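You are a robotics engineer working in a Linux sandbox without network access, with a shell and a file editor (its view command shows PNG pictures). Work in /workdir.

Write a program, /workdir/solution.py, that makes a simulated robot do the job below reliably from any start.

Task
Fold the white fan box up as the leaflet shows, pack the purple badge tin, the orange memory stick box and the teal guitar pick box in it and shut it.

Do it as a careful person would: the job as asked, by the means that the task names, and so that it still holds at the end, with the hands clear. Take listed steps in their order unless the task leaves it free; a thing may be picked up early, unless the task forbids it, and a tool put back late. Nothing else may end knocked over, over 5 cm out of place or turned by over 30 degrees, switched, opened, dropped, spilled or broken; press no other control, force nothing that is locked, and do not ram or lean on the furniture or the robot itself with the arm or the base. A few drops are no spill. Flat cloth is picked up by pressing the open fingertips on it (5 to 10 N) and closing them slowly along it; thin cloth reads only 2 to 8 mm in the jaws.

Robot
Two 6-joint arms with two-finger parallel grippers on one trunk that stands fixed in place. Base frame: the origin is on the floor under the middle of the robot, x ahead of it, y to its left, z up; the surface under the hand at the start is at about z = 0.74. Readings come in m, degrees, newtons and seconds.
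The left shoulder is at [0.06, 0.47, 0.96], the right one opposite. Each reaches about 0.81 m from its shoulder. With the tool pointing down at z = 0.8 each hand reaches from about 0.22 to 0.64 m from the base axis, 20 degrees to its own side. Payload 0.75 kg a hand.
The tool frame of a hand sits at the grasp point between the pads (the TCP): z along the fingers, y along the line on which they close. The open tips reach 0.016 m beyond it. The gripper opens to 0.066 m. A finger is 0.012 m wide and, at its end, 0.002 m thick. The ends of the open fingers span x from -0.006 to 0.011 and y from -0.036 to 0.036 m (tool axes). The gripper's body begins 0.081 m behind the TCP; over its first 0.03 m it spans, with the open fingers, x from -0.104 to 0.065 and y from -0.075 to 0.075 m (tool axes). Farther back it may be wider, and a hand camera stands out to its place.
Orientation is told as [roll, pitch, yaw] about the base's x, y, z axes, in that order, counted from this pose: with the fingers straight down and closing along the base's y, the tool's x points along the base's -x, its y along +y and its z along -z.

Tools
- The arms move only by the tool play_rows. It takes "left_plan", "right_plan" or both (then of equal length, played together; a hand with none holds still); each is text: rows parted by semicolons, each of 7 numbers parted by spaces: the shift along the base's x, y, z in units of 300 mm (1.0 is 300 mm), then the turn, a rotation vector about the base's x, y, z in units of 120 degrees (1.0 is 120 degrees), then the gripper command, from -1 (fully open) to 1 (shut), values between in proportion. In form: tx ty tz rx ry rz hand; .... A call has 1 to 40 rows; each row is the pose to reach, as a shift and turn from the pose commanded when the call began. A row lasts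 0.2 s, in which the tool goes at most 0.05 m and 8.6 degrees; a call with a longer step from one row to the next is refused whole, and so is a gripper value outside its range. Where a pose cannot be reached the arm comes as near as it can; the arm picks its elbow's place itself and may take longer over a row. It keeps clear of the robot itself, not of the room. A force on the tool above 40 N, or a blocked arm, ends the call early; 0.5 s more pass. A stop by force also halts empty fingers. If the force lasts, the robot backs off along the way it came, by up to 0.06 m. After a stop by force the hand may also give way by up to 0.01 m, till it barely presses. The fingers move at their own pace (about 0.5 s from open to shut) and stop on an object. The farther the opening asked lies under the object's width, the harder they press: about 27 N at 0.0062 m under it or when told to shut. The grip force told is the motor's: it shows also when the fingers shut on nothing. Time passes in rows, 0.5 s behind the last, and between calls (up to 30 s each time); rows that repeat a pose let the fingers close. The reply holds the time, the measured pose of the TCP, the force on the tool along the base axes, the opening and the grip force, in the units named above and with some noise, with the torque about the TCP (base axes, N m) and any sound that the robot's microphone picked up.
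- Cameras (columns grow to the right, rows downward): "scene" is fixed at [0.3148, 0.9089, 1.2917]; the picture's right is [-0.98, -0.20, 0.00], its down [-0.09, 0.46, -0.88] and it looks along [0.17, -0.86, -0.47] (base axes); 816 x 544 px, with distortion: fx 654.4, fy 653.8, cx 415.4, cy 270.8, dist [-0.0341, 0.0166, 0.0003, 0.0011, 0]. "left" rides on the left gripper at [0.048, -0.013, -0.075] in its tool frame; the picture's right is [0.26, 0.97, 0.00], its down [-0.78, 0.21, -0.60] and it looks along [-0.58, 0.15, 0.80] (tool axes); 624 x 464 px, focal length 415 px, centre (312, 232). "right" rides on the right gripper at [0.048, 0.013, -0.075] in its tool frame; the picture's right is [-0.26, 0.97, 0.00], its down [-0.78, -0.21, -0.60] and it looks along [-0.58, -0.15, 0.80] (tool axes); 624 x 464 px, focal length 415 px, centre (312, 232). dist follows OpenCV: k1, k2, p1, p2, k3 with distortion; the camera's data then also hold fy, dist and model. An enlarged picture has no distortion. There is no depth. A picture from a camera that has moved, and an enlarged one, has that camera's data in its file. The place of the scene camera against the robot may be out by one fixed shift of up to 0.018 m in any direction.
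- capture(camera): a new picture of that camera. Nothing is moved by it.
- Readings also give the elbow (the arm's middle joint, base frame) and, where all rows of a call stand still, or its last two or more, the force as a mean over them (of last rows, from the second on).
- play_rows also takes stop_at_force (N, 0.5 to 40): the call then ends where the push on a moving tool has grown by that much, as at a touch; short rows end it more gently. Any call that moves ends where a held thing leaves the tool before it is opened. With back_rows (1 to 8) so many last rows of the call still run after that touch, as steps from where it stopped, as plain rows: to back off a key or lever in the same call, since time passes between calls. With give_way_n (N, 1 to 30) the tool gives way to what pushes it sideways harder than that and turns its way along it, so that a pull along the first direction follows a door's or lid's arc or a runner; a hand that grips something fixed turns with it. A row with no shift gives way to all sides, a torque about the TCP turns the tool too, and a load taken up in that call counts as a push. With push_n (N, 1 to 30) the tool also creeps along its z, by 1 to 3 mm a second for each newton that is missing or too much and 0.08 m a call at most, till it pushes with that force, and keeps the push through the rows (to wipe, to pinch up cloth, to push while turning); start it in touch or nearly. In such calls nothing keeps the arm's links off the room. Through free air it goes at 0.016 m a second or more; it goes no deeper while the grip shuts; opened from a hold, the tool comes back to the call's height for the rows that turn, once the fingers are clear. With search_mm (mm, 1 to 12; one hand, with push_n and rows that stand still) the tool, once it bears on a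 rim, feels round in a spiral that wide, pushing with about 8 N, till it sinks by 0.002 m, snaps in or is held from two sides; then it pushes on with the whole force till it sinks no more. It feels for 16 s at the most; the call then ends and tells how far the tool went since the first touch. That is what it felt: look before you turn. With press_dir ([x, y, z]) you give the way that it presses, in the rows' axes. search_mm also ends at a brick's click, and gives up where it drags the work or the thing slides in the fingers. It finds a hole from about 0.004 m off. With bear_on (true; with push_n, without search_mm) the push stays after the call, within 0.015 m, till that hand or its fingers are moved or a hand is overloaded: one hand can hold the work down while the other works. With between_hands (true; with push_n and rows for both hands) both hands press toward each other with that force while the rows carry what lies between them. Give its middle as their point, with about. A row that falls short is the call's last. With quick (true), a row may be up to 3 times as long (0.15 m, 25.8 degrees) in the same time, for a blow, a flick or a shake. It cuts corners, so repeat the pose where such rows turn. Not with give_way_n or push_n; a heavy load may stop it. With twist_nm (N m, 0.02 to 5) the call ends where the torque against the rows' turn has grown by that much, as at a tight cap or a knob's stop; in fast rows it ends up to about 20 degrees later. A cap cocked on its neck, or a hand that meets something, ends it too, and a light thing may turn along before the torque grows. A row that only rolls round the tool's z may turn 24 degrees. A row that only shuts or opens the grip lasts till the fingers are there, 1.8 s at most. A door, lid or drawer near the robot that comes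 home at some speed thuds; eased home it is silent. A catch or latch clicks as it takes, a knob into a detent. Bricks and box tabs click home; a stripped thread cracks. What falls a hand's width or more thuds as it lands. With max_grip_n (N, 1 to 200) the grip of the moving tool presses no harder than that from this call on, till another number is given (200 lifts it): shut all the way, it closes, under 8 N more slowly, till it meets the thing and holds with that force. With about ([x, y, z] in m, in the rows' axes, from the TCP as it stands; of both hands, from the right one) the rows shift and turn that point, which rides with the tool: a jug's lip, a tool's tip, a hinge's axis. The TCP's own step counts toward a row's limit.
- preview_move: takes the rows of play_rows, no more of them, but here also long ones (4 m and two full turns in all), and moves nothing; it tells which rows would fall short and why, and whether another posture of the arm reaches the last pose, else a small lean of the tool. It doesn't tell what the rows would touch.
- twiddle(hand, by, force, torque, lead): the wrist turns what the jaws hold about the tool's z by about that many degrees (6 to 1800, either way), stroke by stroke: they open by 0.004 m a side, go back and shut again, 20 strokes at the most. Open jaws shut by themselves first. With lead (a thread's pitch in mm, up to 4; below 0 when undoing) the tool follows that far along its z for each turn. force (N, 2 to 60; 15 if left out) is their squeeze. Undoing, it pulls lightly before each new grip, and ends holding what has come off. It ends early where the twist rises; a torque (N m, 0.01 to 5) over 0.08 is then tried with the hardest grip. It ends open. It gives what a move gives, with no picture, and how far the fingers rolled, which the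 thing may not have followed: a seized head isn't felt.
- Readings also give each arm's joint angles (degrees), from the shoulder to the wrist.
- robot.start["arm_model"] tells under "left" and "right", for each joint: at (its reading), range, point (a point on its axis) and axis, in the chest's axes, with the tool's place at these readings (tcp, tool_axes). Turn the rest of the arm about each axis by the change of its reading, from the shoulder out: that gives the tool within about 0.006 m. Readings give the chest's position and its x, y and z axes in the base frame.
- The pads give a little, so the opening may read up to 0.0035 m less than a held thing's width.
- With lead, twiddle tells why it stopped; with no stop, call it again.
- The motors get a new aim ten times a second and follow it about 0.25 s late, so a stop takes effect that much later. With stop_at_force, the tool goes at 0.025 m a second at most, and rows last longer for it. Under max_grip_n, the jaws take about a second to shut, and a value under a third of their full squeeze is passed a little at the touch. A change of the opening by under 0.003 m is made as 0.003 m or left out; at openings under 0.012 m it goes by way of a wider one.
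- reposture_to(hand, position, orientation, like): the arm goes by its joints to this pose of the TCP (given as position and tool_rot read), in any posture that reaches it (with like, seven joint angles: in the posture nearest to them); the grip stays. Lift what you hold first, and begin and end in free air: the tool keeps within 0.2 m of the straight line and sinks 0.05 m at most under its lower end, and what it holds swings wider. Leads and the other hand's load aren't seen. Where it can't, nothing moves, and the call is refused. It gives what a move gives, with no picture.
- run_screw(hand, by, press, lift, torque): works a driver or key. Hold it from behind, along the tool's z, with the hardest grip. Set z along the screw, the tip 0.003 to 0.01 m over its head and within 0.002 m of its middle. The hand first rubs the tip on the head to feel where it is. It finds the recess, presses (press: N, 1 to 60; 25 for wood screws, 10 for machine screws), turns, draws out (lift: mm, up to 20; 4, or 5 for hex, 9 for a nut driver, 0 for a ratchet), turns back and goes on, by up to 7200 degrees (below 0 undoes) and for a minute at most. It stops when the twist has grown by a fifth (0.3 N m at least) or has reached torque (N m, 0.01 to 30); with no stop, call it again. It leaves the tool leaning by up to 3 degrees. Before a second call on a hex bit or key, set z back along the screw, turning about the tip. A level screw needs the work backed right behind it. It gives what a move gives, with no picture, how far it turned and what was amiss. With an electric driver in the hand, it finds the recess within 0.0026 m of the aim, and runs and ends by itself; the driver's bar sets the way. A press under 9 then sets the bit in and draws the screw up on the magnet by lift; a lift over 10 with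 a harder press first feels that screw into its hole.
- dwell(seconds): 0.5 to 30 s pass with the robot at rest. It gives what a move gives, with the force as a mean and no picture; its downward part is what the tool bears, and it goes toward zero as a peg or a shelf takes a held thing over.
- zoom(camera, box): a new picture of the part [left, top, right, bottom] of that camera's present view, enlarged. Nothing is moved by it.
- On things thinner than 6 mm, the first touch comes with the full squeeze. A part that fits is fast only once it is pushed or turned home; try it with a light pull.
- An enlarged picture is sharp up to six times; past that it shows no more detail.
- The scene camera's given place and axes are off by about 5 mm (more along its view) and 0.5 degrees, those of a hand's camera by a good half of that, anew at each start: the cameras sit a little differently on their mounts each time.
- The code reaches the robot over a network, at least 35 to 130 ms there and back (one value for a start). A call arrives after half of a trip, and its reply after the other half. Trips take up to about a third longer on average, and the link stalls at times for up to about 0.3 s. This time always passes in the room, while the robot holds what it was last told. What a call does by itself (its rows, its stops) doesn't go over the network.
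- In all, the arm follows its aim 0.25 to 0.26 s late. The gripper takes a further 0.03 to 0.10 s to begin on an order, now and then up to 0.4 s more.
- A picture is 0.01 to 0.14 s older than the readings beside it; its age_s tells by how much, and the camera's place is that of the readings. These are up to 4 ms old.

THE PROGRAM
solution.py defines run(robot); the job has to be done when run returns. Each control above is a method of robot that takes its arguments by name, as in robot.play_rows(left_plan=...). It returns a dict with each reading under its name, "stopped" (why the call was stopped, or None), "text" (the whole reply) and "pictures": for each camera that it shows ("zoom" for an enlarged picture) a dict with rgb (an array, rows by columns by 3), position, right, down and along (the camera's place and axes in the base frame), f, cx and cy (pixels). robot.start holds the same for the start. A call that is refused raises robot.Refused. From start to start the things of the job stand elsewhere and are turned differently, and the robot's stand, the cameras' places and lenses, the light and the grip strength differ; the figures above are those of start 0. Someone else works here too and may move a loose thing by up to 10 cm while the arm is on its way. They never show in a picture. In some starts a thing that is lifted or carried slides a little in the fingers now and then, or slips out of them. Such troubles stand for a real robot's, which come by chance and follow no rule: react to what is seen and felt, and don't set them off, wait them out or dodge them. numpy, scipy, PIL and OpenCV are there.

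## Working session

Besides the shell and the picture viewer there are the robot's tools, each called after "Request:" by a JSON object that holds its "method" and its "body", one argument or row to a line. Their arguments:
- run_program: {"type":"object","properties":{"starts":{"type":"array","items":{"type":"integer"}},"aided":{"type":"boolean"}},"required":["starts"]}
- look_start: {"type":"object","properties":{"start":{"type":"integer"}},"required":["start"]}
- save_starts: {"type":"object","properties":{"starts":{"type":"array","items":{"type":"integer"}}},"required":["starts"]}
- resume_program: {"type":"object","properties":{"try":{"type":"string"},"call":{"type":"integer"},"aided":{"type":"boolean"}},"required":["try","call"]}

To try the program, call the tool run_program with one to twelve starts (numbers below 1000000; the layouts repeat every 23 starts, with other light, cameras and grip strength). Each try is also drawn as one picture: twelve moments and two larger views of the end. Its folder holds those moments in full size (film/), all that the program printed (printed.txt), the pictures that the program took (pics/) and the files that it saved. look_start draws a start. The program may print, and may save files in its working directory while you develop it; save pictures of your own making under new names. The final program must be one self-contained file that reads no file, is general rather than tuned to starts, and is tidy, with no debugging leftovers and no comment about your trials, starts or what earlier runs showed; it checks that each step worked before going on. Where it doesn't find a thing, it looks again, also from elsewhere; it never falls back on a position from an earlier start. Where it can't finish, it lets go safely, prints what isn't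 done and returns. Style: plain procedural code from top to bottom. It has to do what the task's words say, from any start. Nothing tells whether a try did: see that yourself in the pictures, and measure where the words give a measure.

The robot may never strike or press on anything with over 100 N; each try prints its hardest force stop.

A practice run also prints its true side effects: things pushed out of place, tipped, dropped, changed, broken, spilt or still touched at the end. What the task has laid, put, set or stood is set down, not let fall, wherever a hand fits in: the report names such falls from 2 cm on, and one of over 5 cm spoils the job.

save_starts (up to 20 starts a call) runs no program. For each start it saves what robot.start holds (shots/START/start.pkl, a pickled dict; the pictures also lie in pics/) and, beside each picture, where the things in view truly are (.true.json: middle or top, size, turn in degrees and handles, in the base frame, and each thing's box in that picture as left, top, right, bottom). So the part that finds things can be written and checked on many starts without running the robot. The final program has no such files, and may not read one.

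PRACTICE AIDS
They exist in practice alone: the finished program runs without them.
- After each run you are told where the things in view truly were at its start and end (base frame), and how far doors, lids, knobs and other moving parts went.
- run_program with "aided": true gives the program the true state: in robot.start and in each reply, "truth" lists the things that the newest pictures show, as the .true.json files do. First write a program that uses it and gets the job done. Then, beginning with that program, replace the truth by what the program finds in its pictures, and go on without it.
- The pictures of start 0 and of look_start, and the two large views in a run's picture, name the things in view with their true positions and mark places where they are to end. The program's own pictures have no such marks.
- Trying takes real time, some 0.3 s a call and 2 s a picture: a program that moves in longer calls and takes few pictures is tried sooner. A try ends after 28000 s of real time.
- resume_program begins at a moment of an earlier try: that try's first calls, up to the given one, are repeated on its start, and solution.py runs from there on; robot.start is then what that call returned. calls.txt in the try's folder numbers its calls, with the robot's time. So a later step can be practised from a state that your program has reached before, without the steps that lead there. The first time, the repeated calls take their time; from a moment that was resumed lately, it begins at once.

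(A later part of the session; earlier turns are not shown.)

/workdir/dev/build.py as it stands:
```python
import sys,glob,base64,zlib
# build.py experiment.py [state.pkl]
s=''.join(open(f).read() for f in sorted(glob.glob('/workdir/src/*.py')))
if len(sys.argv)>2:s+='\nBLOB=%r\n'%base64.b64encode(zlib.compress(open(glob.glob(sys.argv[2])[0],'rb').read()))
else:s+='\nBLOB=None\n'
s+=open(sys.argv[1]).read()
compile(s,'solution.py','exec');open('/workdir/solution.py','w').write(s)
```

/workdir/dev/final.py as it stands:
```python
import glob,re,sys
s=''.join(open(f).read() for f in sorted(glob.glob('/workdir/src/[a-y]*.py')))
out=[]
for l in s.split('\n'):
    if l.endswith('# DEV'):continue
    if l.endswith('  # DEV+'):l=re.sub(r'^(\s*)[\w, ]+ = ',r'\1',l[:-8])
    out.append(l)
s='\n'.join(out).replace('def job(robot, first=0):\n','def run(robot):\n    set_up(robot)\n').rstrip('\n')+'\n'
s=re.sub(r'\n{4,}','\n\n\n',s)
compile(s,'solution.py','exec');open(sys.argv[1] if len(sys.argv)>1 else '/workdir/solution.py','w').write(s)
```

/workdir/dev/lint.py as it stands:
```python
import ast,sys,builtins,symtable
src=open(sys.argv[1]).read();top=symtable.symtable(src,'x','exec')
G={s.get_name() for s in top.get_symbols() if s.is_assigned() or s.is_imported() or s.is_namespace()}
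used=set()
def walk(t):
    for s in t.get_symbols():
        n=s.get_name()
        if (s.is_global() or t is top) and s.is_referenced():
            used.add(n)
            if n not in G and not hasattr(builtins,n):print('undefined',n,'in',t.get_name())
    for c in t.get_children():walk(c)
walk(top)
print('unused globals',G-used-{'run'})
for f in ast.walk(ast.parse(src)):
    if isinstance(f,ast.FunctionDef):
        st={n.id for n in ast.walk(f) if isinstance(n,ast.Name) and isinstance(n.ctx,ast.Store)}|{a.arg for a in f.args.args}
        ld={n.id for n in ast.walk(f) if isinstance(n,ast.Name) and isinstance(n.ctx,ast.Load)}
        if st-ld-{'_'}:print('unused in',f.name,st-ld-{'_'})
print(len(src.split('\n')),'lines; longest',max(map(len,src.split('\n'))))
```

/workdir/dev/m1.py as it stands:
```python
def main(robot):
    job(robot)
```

Request:
{"method": "resume_program", "body": {
  "try": "109_start45",
  "call": 645,
  "aided": true
}}

```text
start 45: the program ran to its end; ended at 1178 s after 49 calls; force stops 3, the hardest at 40 N; side effects: none; picture: runs/115_start45/film.png
truly, at the start (base frame, m): white fan box middle [0.347, 0.109, 0.741], turned -84.0 degrees; purple badge tin middle [0.35, -0.123, 0.758], turned -177.0 degrees; white fan box inside top [0.348, 0.109, 0.743], turned -84.0 degrees; orange memory stick box middle [0.319, -0.197, 0.757], turned 164.0 degrees; teal guitar pick box middle [0.322, -0.277, 0.757], turned -180.0 degrees; white fan box right side middle [0.359, 0.001, 0.741], turned to 0.0 degrees (shut 90.0, open 0.0); white fan box front wall middle [0.255, 0.099, 0.741], turned to -0.0 degrees (shut 90.0, open 0.0); white fan box back wall middle [0.438, 0.119, 0.741], turned to -0.0 degrees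 (shut 90.0, open 0.0); white fan box right front ear middle [0.265, -0.01, 0.741], turned to -0.0 degrees (shut 90.0, open 0.0); white fan box wall top middle [0.23, 0.096, 0.741], turned to -0.0 degrees (shut 90.0, open 0.0); white fan box right back ear middle [0.449, 0.011, 0.741], turned to 0.0 degrees (shut 90.0, open 0.0); white fan box inner wall middle [0.204, 0.093, 0.741], turned to -0.0 degrees (shut 90.0, open 0.0); white fan box left side middle [0.334, 0.218, 0.741], turned to 0.0 degrees (shut 90.0, open 0.0); brown goods board middle [0.329, -0.199, 0.744], turned 171.0 degrees; white fan box left front ear middle [0.241, 0.207, 0.741], turned to -0.0 degrees (shut 90.0, open 0.0); white fan box left back ear middle [0.425, 0.228, 0.741], turned to 0.0 degrees (shut 90.0, open 0.0)
truly, at the end (base frame, m): white fan box middle [0.379, 0.177, 0.741], turned -19.0 degrees; white fan box left back ear middle [0.342, 0.259, 0.764], turned to 89.3 degrees (shut 90.0, open 0.0); white fan box left lid wing middle [0.303, 0.207, 0.77], turned to 90.5 degrees (shut 90.0, open 0.0); white fan box left side middle [0.297, 0.205, 0.764], turned to 89.1 degrees (shut 90.0, open 0.0); white fan box lid middle [0.381, 0.183, 0.787], turned to 92.2 degrees (shut 90.0, open 0.0); white fan box back wall middle [0.402, 0.243, 0.764], turned to 87.1 degrees (shut 90.0, open 0.0); white fan box wall top middle [0.357, 0.114, 0.787], turned to 82.1 degrees (shut 90.0, open 0.0); white fan box lid flap middle [0.36, 0.122, 0.77], turned to 87.2 degrees (shut 90.0, open 0.0); white fan box inner wall middle [0.358, 0.118, 0.765], turned to 96.9 degrees (shut 90.0, open 0.0); white fan box front wall middle [0.356, 0.111, 0.764], turned to 89.4 degrees (shut 90.0, open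 0.0); white fan box right lid wing middle [0.457, 0.154, 0.77], turned to 92.4 degrees (shut 90.0, open 0.0); white fan box right side middle [0.461, 0.148, 0.764], turned to 89.1 degrees (shut 90.0, open 0.0); brown goods board middle [0.328, -0.199, 0.744], turned 171.0 degrees
truly, parts that move: white fan box right side turns from 90 (shut) to 0 (open) degrees: 0 at the start, 0 to 149.7 on the way, 89.1 at the end; white fan box front wall turns from 90 (shut) to 0 (open) degrees: -0 at the start, -0.1 to 90.7 on the way, 89.4 at the end; white fan box back wall turns from 90 (shut) to 0 (open) degrees: -0 at the start, -0.9 to 90.6 on the way, 87.1 at the end; white fan box right front ear turns from 90 (shut) to 0 (open) degrees: -0 at the start, -29.1 to 158.6 on the way, 89.6 at the end; white fan box wall top turns from 90 (shut) to 0 (open) degrees: -0 at the start, -0 to 85 on the way, 82.1 at the end; white fan box right back ear turns from 90 (shut) to 0 (open) degrees: 0 at the start, -29.3 to 155 on the way, 89.3 at the end; white fan box inner wall turns from 90 (shut) to 0 (open) degrees: -0 at the start, -0 to 122.6 on the way, 96.9 at the end; white fan box left side turns from 90 (shut) to 0 (open) degrees: 0 at the start, 0 to 148.3 on the way, 89.1 at the end
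r0.81/1 steady rm14 z48.5 sh[-1 -1] t1070 @[-5 1] | tip [-29 -67 46] err [-0 1 1] F [0 7 10] gap 8/3N
r0.97/1 lifted rm19 gap 45 t1081 Lid=14 tk=51 @[-4 -2] | tip [43 86 183] err [1 5 -1] F [-7 7 2] gap 2/32N
  mt 0.74/1 sv 0.76 [143.] B=25 |pe 5 1 0.3 TRUE T=82(87) I=97(93) Lid=0(5)
  lk 188 first -42 last 188 B=27 Lid=2 |pe 5 1 0.3 TRUE T=82(87) I=97(93)
SAVED sL call 661
lid rm16 side 1 t1103 B=91 Lid=44 @[-6 -1] | tip [-21 36 82] err [1 8 -1] F [5 5 -3] gap 62/0N
off t1107 B=91 Lid=43 @[-7 -6] | tip [-30 -78 32] err [-1 -1 -4] F [-0 -11 3] gap 0/24N
lid -2.0 t1108 B=91 Lid=60 @[-7 -7] | tip [-24 24 71] err [-2 2 -2] F [-3 0 3] gap 62/1N
at tuck t1110 B=91 Lid=60 @[-7 -7] | tip [-28 -79 101] err [1 -2 -3] F [-0 -10 1] gap 0/24N
turned t1113 B=87 Lid=65 tk=113 @[-7 -7] | tip [-29 -52 79] err [-0 -1 -4] F [-1 -15 2] gap 0/24N
sq t1117 B=91 Lid=74 tk=121 @[-7 -8] | tip [-24 15 61] err [-1 1 2] F [-2 6 5] gap 62/0N
in t1123 B=90 Lid=76 tk=114 @[-5 -7] | tip [-28 -58 53] err [1 0 -2] F [2 7 0] gap 0/24N
-7.9 t1123 B=90 Lid=76 tk=114 @[-5 -7] | tip [-21 14 61] err [1 -0 2] F [2 1 4] gap 62/0N
out t1125 B=89 Lid=76 tk=96 @[-5 -7] | tip [-21 14 61] err [1 -0 2] F [1 1 4] gap 62/0N
down t1127 B=89 Lid=91 tk=89 @[-7 -7] | tip [-24 13 48] err [-1 1 -3] F [-8 3 4] gap 62/0N
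  mt 0.69/4 0.72/8 0.07/35 0.73/8 0.04/29  lk 63 first 63 last -34 B=89 Lid=90 tk=90 |pe 5 0 -0.1 TRUE beL=89(83) T=82(87) I=97(93) beR=89(83)
pressed t1157 @[-4 0] | tip [-3 -38 49] err [-3 2 1] F [-6 4 19] gap 50/0N
  mt 0.74/1  lk 59 first 59 last -43 B=89 Lid=90 tk=90 |pe 5 0 -0.0 TRUE T=82(87) tk=87(90) I=97(94) beL=89(83)
== shut t1161 box 379 177 -19 sL=89 feL=90 feR=90 beL=89 F=89 T=82 I=97 B=87 Lid=92 wL=90 tk=87
SAVED t9 call 688
The box is folded, packed and shut.
```

```bash
cd /workdir; cp -r src dev/src_115; python3 dev/build.py dev/m1.py; python3 dev/final.py /tmp/final.py; python3 dev/lint.py /tmp/final.py; wc /tmp/final.py
```

```text
unused globals set()
2078 lines; longest 120
 2077 13214 93694 /tmp/final.py
```

Request:
{"method": "run_program", "body": {
  "starts": [54,55,56,57,58,59,60,61,62,63,64,67]
}}

```text
start 54: the program ran to its end; ended at 1264 s after 721 calls; force stops 1, the hardest at 40 N; side effects: none; picture: runs/116_start54/film.png
truly, at the start (base frame, m): white fan box middle [0.441, 0.144, 0.741], turned -16.0 degrees; purple badge tin middle [0.394, -0.254, 0.758], turned 22.0 degrees; white fan box inside top [0.442, 0.146, 0.743], turned -16.0 degrees; orange memory stick box middle [0.4, -0.174, 0.757], turned 3.0 degrees; teal guitar pick box middle [0.372, -0.1, 0.757], turned 19.0 degrees; white fan box left side middle [0.336, 0.174, 0.741], turned to 0.0 degrees (shut 90.0, open 0.0); white fan box left front ear middle [0.31, 0.083, 0.741], turned to -0.0 degrees (shut 90.0, open 0.0); white fan box front wall middle [0.416, 0.056, 0.741], turned to -0.0 degrees (shut 90.0, open 0.0); white fan box left back ear middle [0.362, 0.262, 0.741], turned to 0.0 degrees (shut 90.0, open 0.0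); white fan box wall top middle [0.409, 0.031, 0.741], turned to -0.0 degrees (shut 90.0, open 0.0); white fan box inner wall middle [0.402, 0.006, 0.741], turned to 0.0 degrees (shut 90.0, open 0.0); white fan box back wall middle [0.467, 0.232, 0.741], turned to -0.0 degrees (shut 90.0, open 0.0); brown goods board middle [0.39, -0.176, 0.744], turned 10.0 degrees; white fan box right side middle [0.546, 0.114, 0.741], turned to 0.0 degrees (shut 90.0, open 0.0); white fan box left lid wing middle [0.396, 0.345, 0.741], turned to 0.0 degrees (shut 90.0, open 0.0); white fan box right front ear middle [0.52, 0.023, 0.741], turned to -0.0 degrees (shut 90.0, open 0.0)
truly, at the end (base frame, m): white fan box middle [0.389, 0.179, 0.741], turned -18.0 degrees; white fan box inside top [0.39, 0.18, 0.743], turned -18.0 degrees; white fan box left back ear middle [0.351, 0.26, 0.764], turned to 89.4 degrees (shut 90.0, open 0.0); white fan box left lid wing middle [0.313, 0.208, 0.768], turned to 89.5 degrees (shut 90.0, open 0.0); white fan box left side middle [0.307, 0.205, 0.764], turned to 89.7 degrees (shut 90.0, open 0.0); white fan box back wall middle [0.411, 0.246, 0.764], turned to 87.3 degrees (shut 90.0, open 0.0); white fan box lid middle [0.392, 0.186, 0.785], turned to 94.2 degrees (shut 90.0, open 0.0); white fan box wall top middle [0.369, 0.116, 0.787], turned to 83.6 degrees (shut 90.0, open 0.0); white fan box lid flap middle [0.372, 0.124, 0.765], turned to 85.4 degrees (shut 90.0, open 0.0); white fan box inner wall middle [0.371, 0.12, 0.765], turned to 95.4 degrees (shut 90.0, open 0.0); white fan box front wall middle [0.368, 0.113, 0.764], turned to 89.4 degrees (shut 90.0, open 0.0); white fan box right side middle [0.472, 0.152, 0.764],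 turned to 89.7 degrees (shut 90.0, open 0.0)
truly, parts that move: white fan box left side turns from 90 (shut) to 0 (open) degrees: 0 at the start, 0 to 149.7 on the way, 89.7 at the end; white fan box left front ear turns from 90 (shut) to 0 (open) degrees: -0 at the start, -29.6 to 157.7 on the way, 89.6 at the end; white fan box front wall turns from 90 (shut) to 0 (open) degrees: -0 at the start, -0.1 to 91 on the way, 89.4 at the end; white fan box left back ear turns from 90 (shut) to 0 (open) degrees: 0 at the start, -29.8 to 154.3 on the way, 89.4 at the end; white fan box wall top turns from 90 (shut) to 0 (open) degrees: -0 at the start, -0 to 85.7 on the way, 83.6 at the end; white fan box inner wall turns from 90 (shut) to 0 (open) degrees: 0 at the start, 0 to 120.2 on the way, 95.4 at the end; white fan box back wall turns from 90 (shut) to 0 (open) degrees: -0 at the start, -0.8 to 90.6 on the way, 87.3 at the end; white fan box right side turns from 90 (shut) to 0 (open) degrees: 0 at the start, 0 to 149.8 on the way, 89.7 at the end
The box is folded, packed and shut.

start 55: the program ran to its end; ended at 1352 s after 750 calls; force stops 4, the hardest at 45 N; side effects: none; picture: runs/116_start55/film.png
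truly, at the start (base frame, m): white fan box middle [0.512, 0.195, 0.741], turned 0.0 degrees; purple badge tin middle [0.342, -0.202, 0.758], turned -13.0 degrees; white fan box inside top [0.512, 0.196, 0.743], turned 0.0 degrees; orange memory stick box middle [0.394, -0.14, 0.757], turned -32.0 degrees; teal guitar pick box middle [0.413, -0.063, 0.757], turned -16.0 degrees; white fan box left side middle [0.403, 0.194, 0.741], turned to 0.0 degrees (shut 90.0, open 0.0); white fan box left front ear middle [0.404, 0.1, 0.741], turned to -0.0 degrees (shut 90.0, open 0.0); white fan box left back ear middle [0.402, 0.285, 0.741], turned to 0.0 degrees (shut 90.0, open 0.0); white fan box front wall middle [0.513, 0.103, 0.741], turned to -0.0 degrees (shut 90.0, open 0.0); white fan box back wall middle [0.511, 0.287, 0.741], turned to -0.0 degrees (shut 90.0, open 0.0); white fan box wall top middle [0.513, 0.077, 0.741], turned to -0.0 degrees (shut 90.0, open 0.0); white fan box inner wall middle [0.513, 0.052, 0.741], turned to 0.0 degrees (shut 90.0, open 0.0); white fan box left lid wing middle [0.412, 0.375, 0.741], turned to 0.0 degrees (shut 90.0, open 0.0); brown goods board middle [0.384, -0.135, 0.744], turned -25.0 degrees; white fan box lid middle [0.511, 0.373, 0.741], turned to 0.0 degrees (shut 90.0, open 0.0); white fan box right side middle [0.621, 0.196, 0.741], turned to 0.0 degrees (shut 90.0, open 0.0)
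truly, at the end (base frame, m): white fan box middle [0.387, 0.181, 0.741], turned -18.0 degrees; white fan box left back ear middle [0.348, 0.263, 0.764], turned to 89.3 degrees (shut 90.0, open 0.0); white fan box left lid wing middle [0.311, 0.21, 0.77], turned to 94.3 degrees (shut 90.0, open 0.0); white fan box left side middle [0.304, 0.208, 0.764], turned to 89.0 degrees (shut 90.0, open 0.0); white fan box lid middle [0.389, 0.188, 0.787], turned to 92.2 degrees (shut 90.0, open 0.0); white fan box back wall middle [0.408, 0.248, 0.764], turned to 87.1 degrees (shut 90.0, open 0.0); white fan box right back ear middle [0.465, 0.226, 0.764], turned to 89.3 degrees (shut 90.0, open 0.0); white fan box wall top middle [0.367, 0.119, 0.787], turned to 82.8 degrees (shut 90.0, open 0.0); white fan box left front ear middle [0.311, 0.136, 0.764], turned to 89.6 degrees (shut 90.0, open 0.0); white fan box lid flap middle [0.369, 0.126, 0.77], turned to 87.3 degrees (shut 90.0, open 0.0); white fan box inner wall middle [0.368, 0.122, 0.765], turned to 96.2 degrees (shut 90.0, open 0.0); white fan box right lid wing middle [0.465, 0.161, 0.77], turned to 92.9 degrees (shut 90.0, open 0.0); white fan box front wall middle [0.366, 0.115, 0.764], turned to 89.4 degrees (shut 90.0, open 0.0); white fan box right side middle [0.469, 0.155, 0.764], turned to 89.0 degrees (shut 90.0, open 0.0)
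truly, parts that move: white fan box left side turns from 90 (shut) to 0 (open) degrees: 0 at the start, 0 to 151.7 on the way, 89 at the end; white fan box left front ear turns from 90 (shut) to 0 (open) degrees: -0 at the start, -37.3 to 156.4 on the way, 89.6 at the end; white fan box left back ear turns from 90 (shut) to 0 (open) degrees: 0 at the start, -37.7 to 153.9 on the way, 89.3 at the end; white fan box front wall turns from 90 (shut) to 0 (open) degrees: -0 at the start, -0.7 to 90.9 on the way, 89.4 at the end; white fan box back wall turns from 90 (shut) to 0 (open) degrees: -0 at the start, -1 to 90.6 on the way, 87.1 at the end; white fan box wall top turns from 90 (shut) to 0 (open) degrees: -0 at the start, -0 to 85.3 on the way, 82.8 at the end; white fan box inner wall turns from 90 (shut) to 0 (open) degrees: 0 at the start, 0 to 121.9 on the way, 96.2 at the end; white fan box left lid wing turns from 90 (shut) to 0 (open) degrees: 0 at the start, 0 to 169.7 on the way, 94.3 at the end
The box is folded, packed and shut.

start 56: the program ran to its end; ended at 1236 s after 715 calls; force stops 1, the hardest at 40 N; side effects: none; picture: runs/116_start56/film.png
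truly, at the start (base frame, m): white fan box middle [0.458, 0.287, 0.741], turned -47.0 degrees; purple badge tin middle [0.396, 0.032, 0.758], turned -160.0 degrees; white fan box inside top [0.459, 0.289, 0.743], turned -47.0 degrees; orange memory stick box middle [0.387, -0.048, 0.757], turned -179.0 degrees; teal guitar pick box middle [0.413, -0.123, 0.757], turned -163.0 degrees; white fan box left side middle [0.384, 0.368, 0.741], turned to 0.0 degrees (shut 90.0, open 0.0); white fan box back wall middle [0.525, 0.35, 0.741], turned to -0.0 degrees (shut 90.0, open 0.0); white fan box left back ear middle [0.451, 0.429, 0.741], turned to 0.0 degrees (shut 90.0, open 0.0); white fan box front wall middle [0.39, 0.225, 0.741], turned to -0.0 degrees (shut 90.0, open 0.0); white fan box left front ear middle [0.315, 0.303, 0.741], turned to -0.0 degrees (shut 90.0, open 0.0); brown goods board middle [0.397, -0.046, 0.744], turned -172.0 degrees; white fan box wall top middle [0.371, 0.208, 0.741], turned to -0.0 degrees (shut 90.0, open 0.0); white fan box right side middle [0.532, 0.207, 0.741], turned to 0.0 degrees (shut 90.0, open 0.0); white fan box lid middle [0.589, 0.409, 0.741], turned to 0.0 degrees (shut 90.0, open 0.0); white fan box left lid wing middle [0.524, 0.483, 0.741], turned to 0.0 degrees (shut 90.0, open 0.0); white fan box right back ear middle [0.599, 0.269, 0.741], turned to 0.0 degrees (shut 90.0, open 0.0)
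truly, at the end (base frame, m): white fan box middle [0.391, 0.176, 0.741], turned -20.0 degrees; white fan box inside top [0.392, 0.178, 0.743], turned -20.0 degrees; white fan box left back ear middle [0.357, 0.259, 0.764], turned to 89.4 degrees (shut 90.0, open 0.0); white fan box left lid wing middle [0.316, 0.209, 0.77], turned to 88.4 degrees (shut 90.0, open 0.0); white fan box left side middle [0.31, 0.206, 0.764], turned to 89.1 degrees (shut 90.0, open 0.0); white fan box lid middle [0.394, 0.183, 0.787], turned to 92.6 degrees (shut 90.0, open 0.0); white fan box back wall middle [0.416, 0.242, 0.764], turned to 87.1 degrees (shut 90.0, open 0.0); white fan box wall top middle [0.369, 0.114, 0.787], turned to 82.0 degrees (shut 90.0, open 0.0); white fan box lid flap middle [0.372, 0.122, 0.769], turned to 86.9 degrees (shut 90.0, open 0.0); white fan box inner wall middle [0.37, 0.118, 0.765], turned to 97.0 degrees (shut 90.0, open 0.0); white fan box front wall middle [0.368, 0.111, 0.764], turned to 89.4 degrees (shut 90.0, open 0.0); white fan box right lid wing middle [0.47, 0.152, 0.77], turned to 88.9 degrees (shut 90.0, open 0.0); white fan box right side middle [0.473, 0.146, 0.764], turned to 89.1 degrees (shut 90.0, open 0.0)
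truly, parts that move: white fan box left side turns from 90 (shut) to 0 (open) degrees: 0 at the start, 0 to 150 on the way, 89.1 at the end; white fan box back wall turns from 90 (shut) to 0 (open) degrees: -0 at the start, -1 to 90.6 on the way, 87.1 at the end; white fan box left back ear turns from 90 (shut) to 0 (open) degrees: 0 at the start, -30.7 to 153.6 on the way, 89.4 at the end; white fan box front wall turns from 90 (shut) to 0 (open) degrees: -0 at the start, -0.1 to 91.1 on the way, 89.4 at the end; white fan box left front ear turns from 90 (shut) to 0 (open) degrees: -0 at the start, -30.4 to 155.4 on the way, 89.6 at the end; white fan box wall top turns from 90 (shut) to 0 (open) degrees: -0 at the start, -0 to 84.7 on the way, 82 at the end; white fan box right side turns from 90 (shut) to 0 (open) degrees: 0 at the start, 0 to 149 on the way, 89.1 at the end; white fan box lid turns from 90 (shut) to 0 (open) degrees: 0 at the start, -0.3 to 92.6 on the way, 92.6 at the end
The box is folded, packed and shut.

start 57: the program ran to its end; ended at 1214 s after 698 calls; force stops 2, the hardest at 43 N; side effects: none; picture: runs/116_start57/film.png
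truly, at the start (base frame, m): white fan box middle [0.333, 0.275, 0.741], turned -112.0 degrees; purple badge tin middle [0.45, -0.057, 0.758], turned 131.0 degrees; white fan box inside top [0.335, 0.274, 0.743], turned -112.0 degrees; orange memory stick box middle [0.372, -0.077, 0.757], turned 112.0 degrees; teal guitar pick box middle [0.311, -0.128, 0.757], turned 128.0 degrees; brown goods board middle [0.377, -0.086, 0.744], turned 119.0 degrees; white fan box back wall middle [0.418, 0.24, 0.741], turned to -0.0 degrees (shut 90.0, open 0.0); white fan box left side middle [0.375, 0.376, 0.741], turned to 0.0 degrees (shut 90.0, open 0.0); white fan box left back ear middle [0.459, 0.341, 0.741], turned to 0.0 degrees (shut 90.0, open 0.0); white fan box front wall middle [0.248, 0.31, 0.741], turned to -0.0 degrees (shut 90.0, open 0.0); white fan box right side middle [0.292, 0.174, 0.741], turned to 0.0 degrees (shut 90.0, open 0.0); white fan box right back ear middle [0.377, 0.14, 0.741], turned to 0.0 degrees (shut 90.0, open 0.0); white fan box wall top middle [0.225, 0.319, 0.741], turned to -0.0 degrees (shut 90.0, open 0.0); white fan box lid middle [0.498, 0.207, 0.741], turned to -0.0 degrees (shut 90.0, open 0.0); white fan box left front ear middle [0.287, 0.411, 0.741], turned to -0.0 degrees (shut 90.0, open 0.0); white fan box left lid wing middle [0.538, 0.298, 0.741], turned to 0.0 degrees (shut 90.0, open 0.0)
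truly, at the end (base frame, m): white fan box middle [0.38, 0.173, 0.741], turned -17.0 degrees; white fan box left back ear middle [0.341, 0.255, 0.764], turned to 89.3 degrees (shut 90.0, open 0.0); white fan box left lid wing middle [0.304, 0.202, 0.77], turned to 90.5 degrees (shut 90.0, open 0.0); white fan box back wall middle [0.401, 0.24, 0.764], turned to 87.2 degrees (shut 90.0, open 0.0); white fan box left side middle [0.298, 0.199, 0.764], turned to 89.3 degrees (shut 90.0, open 0.0); white fan box lid middle [0.383, 0.18, 0.787], turned to 92.3 degrees (shut 90.0, open 0.0); white fan box right back ear middle [0.459, 0.218, 0.764], turned to 89.3 degrees (shut 90.0, open 0.0); white fan box wall top middle [0.361, 0.11, 0.787], turned to 83.3 degrees (shut 90.0, open 0.0); white fan box left front ear middle [0.305, 0.128, 0.764], turned to 89.6 degrees (shut 90.0, open 0.0); white fan box lid flap middle [0.363, 0.118, 0.769], turned to 87.1 degrees (shut 90.0, open 0.0); white fan box inner wall middle [0.362, 0.114, 0.765], turned to 95.7 degrees (shut 90.0, open 0.0); white fan box right lid wing middle [0.459, 0.153, 0.77], turned to 94.2 degrees (shut 90.0, open 0.0); white fan box front wall middle [0.36, 0.107, 0.764], turned to 89.4 degrees (shut 90.0, open 0.0); white fan box right side middle [0.463, 0.148, 0.764], turned to 89.1 degrees (shut 90.0, open 0.0)
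truly, parts that move: white fan box back wall turns from 90 (shut) to 0 (open) degrees: -0 at the start, -0.8 to 90.6 on the way, 87.2 at the end; white fan box left side turns from 90 (shut) to 0 (open) degrees: 0 at the start, 0 to 150.3 on the way, 89.3 at the end; white fan box left back ear turns from 90 (shut) to 0 (open) degrees: 0 at the start, -31.6 to 156.8 on the way, 89.3 at the end; white fan box front wall turns from 90 (shut) to 0 (open) degrees: -0 at the start, -0.1 to 91 on the way, 89.4 at the end; white fan box right side turns from 90 (shut) to 0 (open) degrees: 0 at the start, 0 to 149.6 on the way, 89.1 at the end; white fan box right back ear turns from 90 (shut) to 0 (open) degrees: 0 at the start, -29.5 to 156 on the way, 89.3 at the end; white fan box wall top turns from 90 (shut) to 0 (open) degrees: -0 at the start, -0 to 85.9 on the way, 83.3 at the end; white fan box lid turns from 90 (shut) to 0 (open) degrees: -0 at the start, -0.2 to 92.3 on the way, 92.3 at the end
The box is folded, packed and shut.

start 58: the program ran to its end; ended at 1425 s after 748 calls; force stops 4, the hardest at 45 N; side effects: none; picture: runs/116_start58/film.png
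truly, at the start (base frame, m): white fan box middle [0.391, 0.304, 0.741], turned -29.0 degrees; purple badge tin middle [0.296, -0.05, 0.758], turned -87.0 degrees; white fan box inside top [0.392, 0.305, 0.743], turned -29.0 degrees; orange memory stick box middle [0.37, -0.082, 0.757], turned -106.0 degrees; teal guitar pick box middle [0.449, -0.08, 0.757], turned -90.0 degrees; brown goods board middle [0.371, -0.072, 0.744], turned -99.0 degrees; white fan box back wall middle [0.435, 0.384, 0.741], turned to -0.0 degrees (shut 90.0, open 0.0); white fan box right back ear middle [0.53, 0.332, 0.741], turned to 0.0 degrees (shut 90.0, open 0.0); white fan box lid middle [0.476, 0.46, 0.741], turned to 0.0 degrees (shut 90.0, open 0.0); white fan box right side middle [0.487, 0.251, 0.741], turned to 0.0 degrees (shut 90.0, open 0.0); white fan box right lid wing middle [0.564, 0.415, 0.741], turned to 0.0 degrees (shut 90.0, open 0.0); white fan box left back ear middle [0.339, 0.436, 0.741], turned to 0.0 degrees (shut 90.0, open 0.0); white fan box left side middle [0.295, 0.356, 0.741], turned to 0.0 degrees (shut 90.0, open 0.0); white fan box left lid wing middle [0.391, 0.51, 0.741], turned to 0.0 degrees (shut 90.0, open 0.0); white fan box front wall middle [0.347, 0.223, 0.741], turned to -0.0 degrees (shut 90.0, open 0.0); white fan box lid flap middle [0.515, 0.532, 0.741], turned to 0.0 degrees (shut 90.0, open 0.0)
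truly, at the end (base frame, m): white fan box middle [0.378, 0.182, 0.741], turned -19.0 degrees; white fan box inside top [0.378, 0.184, 0.743], turned -19.0 degrees; white fan box left back ear middle [0.341, 0.264, 0.764], turned to 89.3 degrees (shut 90.0, open 0.0); white fan box left lid wing middle [0.303, 0.212, 0.77], turned to 94.4 degrees (shut 90.0, open 0.0); white fan box left side middle [0.296, 0.21, 0.764], turned to 89.2 degrees (shut 90.0, open 0.0); white fan box lid middle [0.38, 0.189, 0.787], turned to 92.7 degrees (shut 90.0, open 0.0); white fan box back wall middle [0.401, 0.249, 0.764], turned to 87.2 degrees (shut 90.0, open 0.0); white fan box right back ear middle [0.457, 0.225, 0.764], turned to 89.3 degrees (shut 90.0, open 0.0); white fan box wall top middle [0.356, 0.12, 0.787], turned to 82.9 degrees (shut 90.0, open 0.0); white fan box lid flap middle [0.359, 0.128, 0.769], turned to 86.8 degrees (shut 90.0, open 0.0); white fan box inner wall middle [0.358, 0.123, 0.765], turned to 96.2 degrees (shut 90.0, open 0.0); white fan box front wall middle [0.355, 0.117, 0.764], turned to 89.4 degrees (shut 90.0, open 0.0); white fan box right lid wing middle [0.456, 0.16, 0.77], turned to 93.9 degrees (shut 90.0, open 0.0); white fan box right side middle [0.46, 0.154, 0.764], turned to 89.2 degrees (shut 90.0, open 0.0)
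truly, parts that move: white fan box back wall turns from 90 (shut) to 0 (open) degrees: -0 at the start, -0.9 to 90.6 on the way, 87.2 at the end; white fan box right back ear turns from 90 (shut) to 0 (open) degrees: 0 at the start, -30.6 to 156.8 on the way, 89.3 at the end; white fan box lid turns from 90 (shut) to 0 (open) degrees: 0 at the start, -0.1 to 92.9 on the way, 92.7 at the end; white fan box right side turns from 90 (shut) to 0 (open) degrees: 0 at the start, 0 to 149.9 on the way, 89.2 at the end; white fan box right lid wing turns from 90 (shut) to 0 (open) degrees: 0 at the start, 0 to 168.2 on the way, 93.9 at the end; white fan box left back ear turns from 90 (shut) to 0 (open) degrees: 0 at the start, -34.9 to 155.9 on the way, 89.3 at the end; white fan box left side turns from 90 (shut) to 0 (open) degrees: 0 at the start, 0 to 151.1 on the way, 89.2 at the end; white fan box left lid wing turns from 90 (shut) to 0 (open) degrees: 0 at the start, 0 to 168.4 on the way, 94.4 at the end
The box is folded, packed and shut.

start 59: the program ran to its end; ended at 1191 s after 684 calls; force stops 4, the hardest at 45 N; side effects: none; picture: runs/116_start59/film.png
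truly, at the start (base frame, m): white fan box middle [0.411, 0.211, 0.741], turned -89.0 degrees; purple badge tin middle [0.391, -0.155, 0.758], turned 15.0 degrees; white fan box inside top [0.413, 0.211, 0.743], turned -89.0 degrees; orange memory stick box middle [0.407, -0.077, 0.757], turned -4.0 degrees; teal guitar pick box middle [0.388, 0.001, 0.757], turned 12.0 degrees; white fan box back wall middle [0.503, 0.213, 0.741], turned to -0.0 degrees (shut 90.0, open 0.0); white fan box left side middle [0.409, 0.32, 0.741], turned to 0.0 degrees (shut 90.0, open 0.0); white fan box front wall middle [0.32, 0.209, 0.741], turned to -0.0 degrees (shut 90.0, open 0.0); white fan box right side middle [0.414, 0.102, 0.741], turned to 0.0 degrees (shut 90.0, open 0.0); white fan box wall top middle [0.294, 0.208, 0.741], turned to -0.0 degrees (shut 90.0, open 0.0); white fan box left back ear middle [0.5, 0.322, 0.741], turned to 0.0 degrees (shut 90.0, open 0.0); white fan box right back ear middle [0.505, 0.104, 0.741], turned to 0.0 degrees (shut 90.0, open 0.0); white fan box left front ear middle [0.315, 0.318, 0.741], turned to -0.0 degrees (shut 90.0, open 0.0); white fan box inner wall middle [0.268, 0.207, 0.741], turned to 0.0 degrees (shut 90.0, open 0.0); white fan box right front ear middle [0.32, 0.1, 0.741], turned to -0.0 degrees (shut 90.0, open 0.0); white fan box lid middle [0.59, 0.215, 0.741], turned to 0.0 degrees (shut 90.0, open 0.0)
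truly, at the end (base frame, m): white fan box middle [0.382, 0.186, 0.741], turned -17.0 degrees; white fan box inside top [0.383, 0.188, 0.743], turned -17.0 degrees; white fan box left back ear middle [0.344, 0.268, 0.764], turned to 89.4 degrees (shut 90.0, open 0.0); white fan box left lid wing middle [0.307, 0.215, 0.768], turned to 95.3 degrees (shut 90.0, open 0.0); white fan box left side middle [0.3, 0.212, 0.764], turned to 89.7 degrees (shut 90.0, open 0.0); white fan box back wall middle [0.403, 0.253, 0.764], turned to 87.3 degrees (shut 90.0, open 0.0); white fan box lid middle [0.384, 0.193, 0.785], turned to 94.3 degrees (shut 90.0, open 0.0); white fan box wall top middle [0.363, 0.123, 0.787], turned to 82.9 degrees (shut 90.0, open 0.0); white fan box lid flap middle [0.365, 0.131, 0.765], turned to 85.3 degrees (shut 90.0, open 0.0); white fan box inner wall middle [0.364, 0.127, 0.765], turned to 96.1 degrees (shut 90.0, open 0.0); white fan box front wall middle [0.362, 0.12, 0.764], turned to 89.4 degrees (shut 90.0, open 0.0); white fan box right lid wing middle [0.46, 0.167, 0.768], turned to 95.6 degrees (shut 90.0, open 0.0); white fan box right side middle [0.465, 0.161, 0.764], turned to 89.7 degrees (shut 90.0, open 0.0)
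truly, parts that move: white fan box back wall turns from 90 (shut) to 0 (open) degrees: -0 at the start, -2.3 to 90.6 on the way, 87.3 at the end; white fan box left side turns from 90 (shut) to 0 (open) degrees: 0 at the start, 0 to 149.9 on the way, 89.7 at the end; white fan box front wall turns from 90 (shut) to 0 (open) degrees: -0 at the start, -0.1 to 91 on the way, 89.4 at the end; white fan box right side turns from 90 (shut) to 0 (open) degrees: 0 at the start, 0 to 150.5 on the way, 89.7 at the end; white fan box wall top turns from 90 (shut) to 0 (open) degrees: -0 at the start, -0 to 85.3 on the way, 82.9 at the end; white fan box left back ear turns from 90 (shut) to 0 (open) degrees: 0 at the start, -30.7 to 155.1 on the way, 89.4 at the end; white fan box right back ear turns from 90 (shut) to 0 (open) degrees: 0 at the start, -32.1 to 156.2 on the way, 89.4 at the end; white fan box left front ear turns from 90 (shut) to 0 (open) degrees: -0 at the start, -30.4 to 154.7 on the way, 89.6 at the end
The box is folded, packed and shut.

start 60: the program ran to its end; ended at 1306 s after 731 calls; force stops 3, the hardest at 48 N; side effects: none; picture: runs/116_start60/film.png
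truly, at the start (base frame, m): white fan box middle [0.319, 0.133, 0.741], turned -73.0 degrees; purple badge tin middle [0.589, -0.166, 0.758], turned 64.0 degrees; white fan box inside top [0.32, 0.134, 0.743], turned -73.0 degrees; orange memory stick box middle [0.539, -0.102, 0.757], turned 45.0 degrees; teal guitar pick box middle [0.468, -0.066, 0.757], turned 61.0 degrees; white fan box front wall middle [0.231, 0.107, 0.741], turned to -0.0 degrees (shut 90.0, open 0.0); white fan box wall top middle [0.206, 0.099, 0.741], turned to -0.0 degrees (shut 90.0, open 0.0); white fan box right front ear middle [0.26, 0.002, 0.741], turned to -0.0 degrees (shut 90.0, open 0.0); white fan box right side middle [0.35, 0.029, 0.741], turned to 0.0 degrees (shut 90.0, open 0.0); white fan box inner wall middle [0.182, 0.092, 0.741], turned to -0.0 degrees (shut 90.0, open 0.0); white fan box left front ear middle [0.197, 0.21, 0.741], turned to -0.0 degrees (shut 90.0, open 0.0); white fan box back wall middle [0.407, 0.16, 0.741], turned to -0.0 degrees (shut 90.0, open 0.0); white fan box left side middle [0.287, 0.238, 0.741], turned to 0.0 degrees (shut 90.0, open 0.0); white fan box right back ear middle [0.438, 0.055, 0.741], turned to 0.0 degrees (shut 90.0, open 0.0); white fan box left back ear middle [0.375, 0.264, 0.741], turned to 0.0 degrees (shut 90.0, open 0.0); white fan box lid middle [0.49, 0.185, 0.741], turned to -0.0 degrees (shut 90.0, open 0.0)
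truly, at the end (base frame, m): white fan box middle [0.364, 0.161, 0.741], turned -20.0 degrees; white fan box inside top [0.364, 0.162, 0.743], turned -20.0 degrees; white fan box left back ear middle [0.329, 0.244, 0.764], turned to 89.3 degrees (shut 90.0, open 0.0); white fan box left lid wing middle [0.289, 0.193, 0.769], turned to 92.5 degrees (shut 90.0, open 0.0); white fan box back wall middle [0.388, 0.226, 0.764], turned to 87.2 degrees (shut 90.0, open 0.0); white fan box left side middle [0.282, 0.191, 0.764], turned to 89.2 degrees (shut 90.0, open 0.0); white fan box lid middle [0.366, 0.167, 0.786], turned to 93.1 degrees (shut 90.0, open 0.0); white fan box wall top middle [0.341, 0.099, 0.787], turned to 82.1 degrees (shut 90.0, open 0.0); white fan box lid flap middle [0.344, 0.107, 0.767], turned to 86.4 degrees (shut 90.0, open 0.0); white fan box inner wall middle [0.342, 0.102, 0.765], turned to 96.9 degrees (shut 90.0, open 0.0); white fan box right lid wing middle [0.441, 0.137, 0.769], turned to 93.5 degrees (shut 90.0, open 0.0); white fan box front wall middle [0.34, 0.096, 0.764], turned to 89.4 degrees (shut 90.0, open 0.0); white fan box right side middle [0.445, 0.13, 0.764], turned to 89.2 degrees (shut 90.0, open 0.0); white fan box right front ear middle [0.395, 0.079, 0.764], turned to 89.6 degrees (shut 90.0, open 0.0)
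truly, parts that move: white fan box front wall turns from 90 (shut) to 0 (open) degrees: -0 at the start, -0.1 to 91.1 on the way, 89.4 at the end; white fan box wall top turns from 90 (shut) to 0 (open) degrees: -0 at the start, -0 to 84.4 on the way, 82.1 at the end; white fan box right front ear turns from 90 (shut) to 0 (open) degrees: -0 at the start, -33.3 to 160.9 on the way, 89.6 at the end; white fan box right side turns from 90 (shut) to 0 (open) degrees: 0 at the start, 0 to 150.7 on the way, 89.2 at the end; white fan box inner wall turns from 90 (shut) to 0 (open) degrees: -0 at the start, -0 to 122 on the way, 96.9 at the end; white fan box left front ear turns from 90 (shut) to 0 (open) degrees: -0 at the start, -31.1 to 155.9 on the way, 89.6 at the end; white fan box back wall turns from 90 (shut) to 0 (open) degrees: -0 at the start, -2.4 to 90.6 on the way, 87.2 at the end; white fan box left side turns from 90 (shut) to 0 (open) degrees: 0 at the start, 0 to 150.1 on the way, 89.2 at the end
The box is folded, packed and shut.

start 61: the program ran to its end; ended at 866 s after 490 calls; force stops 0; side effects: none; picture: runs/116_start61/film.png
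truly, at the start (base frame, m): white fan box middle [0.526, 0.223, 0.741], turned -5.0 degrees; purple badge tin middle [0.422, -0.064, 0.758], turned -166.0 degrees; white fan box inside top [0.526, 0.225, 0.743], turned -5.0 degrees; orange memory stick box middle [0.405, -0.143, 0.757], turned 175.0 degrees; teal guitar pick box middle [0.423, -0.22, 0.757], turned -169.0 degrees; brown goods board middle [0.415, -0.142, 0.744], turned -178.0 degrees; white fan box left side middle [0.417, 0.232, 0.741], turned to 0.0 degrees (shut 90.0, open 0.0); white fan box left front ear middle [0.409, 0.138, 0.741], turned to -0.0 degrees (shut 90.0, open 0.0); white fan box left back ear middle [0.424, 0.323, 0.741], turned to 0.0 degrees (shut 90.0, open 0.0); white fan box front wall middle [0.518, 0.132, 0.741], turned to -0.0 degrees (shut 90.0, open 0.0); white fan box back wall middle [0.533, 0.315, 0.741], turned to -0.0 degrees (shut 90.0, open 0.0); white fan box left lid wing middle [0.442, 0.412, 0.741], turned to 0.0 degrees (shut 90.0, open 0.0); white fan box wall top middle [0.516, 0.106, 0.741], turned to -0.0 degrees (shut 90.0, open 0.0); white fan box inner wall middle [0.514, 0.081, 0.741], turned to 0.0 degrees (shut 90.0, open 0.0); white fan box lid middle [0.54, 0.401, 0.741], turned to 0.0 degrees (shut 90.0, open 0.0); white fan box right side middle [0.634, 0.214, 0.741], turned to 0.0 degrees (shut 90.0, open 0.0)
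truly, at the end (base frame, m): white fan box middle [0.355, 0.367, 0.742], turned -111.0 degrees; purple badge tin middle [0.422, -0.064, 0.758], turned -166.0 degrees; orange memory stick box middle [0.405, -0.143, 0.757], turned 175.0 degrees; teal guitar pick box middle [0.423, -0.22, 0.757], turned -169.0 degrees; white fan box wall top middle [0.293, 0.391, 0.787], turned to 86.4 degrees (shut 90.0, open 0.0); white fan box inner wall middle [0.297, 0.389, 0.765], turned to 92.7 degrees (shut 90.0, open 0.0); white fan box front wall middle [0.29, 0.392, 0.764], turned to 89.3 degrees (shut 90.0, open 0.0); white fan box right side middle [0.324, 0.286, 0.764], turned to 89.1 degrees (shut 90.0, open 0.0); white fan box right back ear middle [0.397, 0.285, 0.764], turned to 83.1 degrees (shut 90.0, open 0.0); white fan box left side middle [0.386, 0.448, 0.764], turned to 89.1 degrees (shut 90.0, open 0.0); white fan box left back ear middle [0.441, 0.4, 0.764], turned to 82.2 degrees (shut 90.0, open 0.0); white fan box back wall middle [0.44, 0.334, 0.742], turned to -0.0 degrees (shut 90.0, open 0.0); white fan box lid middle [0.521, 0.303, 0.742], turned to 0.0 degrees (shut 90.0, open 0.0); white fan box right lid wing middle [0.488, 0.21, 0.742], turned to 0.2 degrees (shut 90.0, open 0.0); white fan box left lid wing middle [0.559, 0.395, 0.742], turned to 0.1 degrees (shut 90.0, open 0.0); white fan box lid flap middle [0.598, 0.274, 0.742], turned to -0.0 degrees (shut 90.0, open 0.0)
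truly, parts that move: white fan box left side turns from 90 (shut) to 0 (open) degrees: 0 at the start, 0 to 148.9 on the way, 89.1 at the end; white fan box left front ear turns from 90 (shut) to 0 (open) degrees: -0 at the start, -27.2 to 154.6 on the way, 89.6 at the end; white fan box left back ear turns from 90 (shut) to 0 (open) degrees: 0 at the start, -27.3 to 154.5 on the way, 82.2 at the end; white fan box front wall turns from 90 (shut) to 0 (open) degrees: -0 at the start, -0.2 to 90.4 on the way, 89.3 at the end; white fan box back wall turns from 90 (shut) to 0 (open) degrees: -0 at the start, -1.1 to 0.2 on the way, -0 at the end; white fan box left lid wing turns from 90 (shut) to 0 (open) degrees: 0 at the start, 0 to 0.1 on the way, 0.1 at the end; white fan box wall top turns from 90 (shut) to 0 (open) degrees: -0 at the start, -0 to 90.3 on the way, 86.4 at the end; white fan box inner wall turns from 90 (shut) to 0 (open) degrees: 0 at the start, 0 to 108 on the way, 92.7 at the end
  File "solution.py", line 2008, in pack
    T = find_good(name, T)
  File "solution.py", line 1717, in find_good
    raise Stuck('the %s was not found' % name)
<run_path>.Stuck: the badge tin was not found
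SAVED tX call 484

start 62: the program ran to its end; ended at 1132 s after 659 calls; force stops 3, the hardest at 44 N; side effects: none; picture: runs/116_start62/film.png
truly, at the start (base frame, m): white fan box middle [0.381, 0.279, 0.741], turned -87.0 degrees; purple badge tin middle [0.368, -0.126, 0.758], turned 33.0 degrees; white fan box inside top [0.382, 0.279, 0.743], turned -87.0 degrees; orange memory stick box middle [0.358, -0.046, 0.757], turned 14.0 degrees; teal guitar pick box middle [0.316, 0.021, 0.757], turned 30.0 degrees; brown goods board middle [0.349, -0.05, 0.744], turned 21.0 degrees; white fan box back wall middle [0.472, 0.285, 0.741], turned to -0.0 degrees (shut 90.0, open 0.0); white fan box left side middle [0.374, 0.388, 0.741], turned to 0.0 degrees (shut 90.0, open 0.0); white fan box front wall middle [0.289, 0.274, 0.741], turned to -0.0 degrees (shut 90.0, open 0.0); white fan box right side middle [0.387, 0.17, 0.741], turned to 0.0 degrees (shut 90.0, open 0.0); white fan box left back ear middle [0.465, 0.394, 0.741], turned to 0.0 degrees (shut 90.0, open 0.0); white fan box wall top middle [0.263, 0.272, 0.741], turned to -0.0 degrees (shut 90.0, open 0.0); white fan box right front ear middle [0.293, 0.165, 0.741], turned to -0.0 degrees (shut 90.0, open 0.0); white fan box right back ear middle [0.478, 0.176, 0.741], turned to 0.0 degrees (shut 90.0, open 0.0); white fan box left front ear middle [0.28, 0.382, 0.741], turned to -0.0 degrees (shut 90.0, open 0.0); white fan box inner wall middle [0.238, 0.271, 0.741], turned to 0.0 degrees (shut 90.0, open 0.0)
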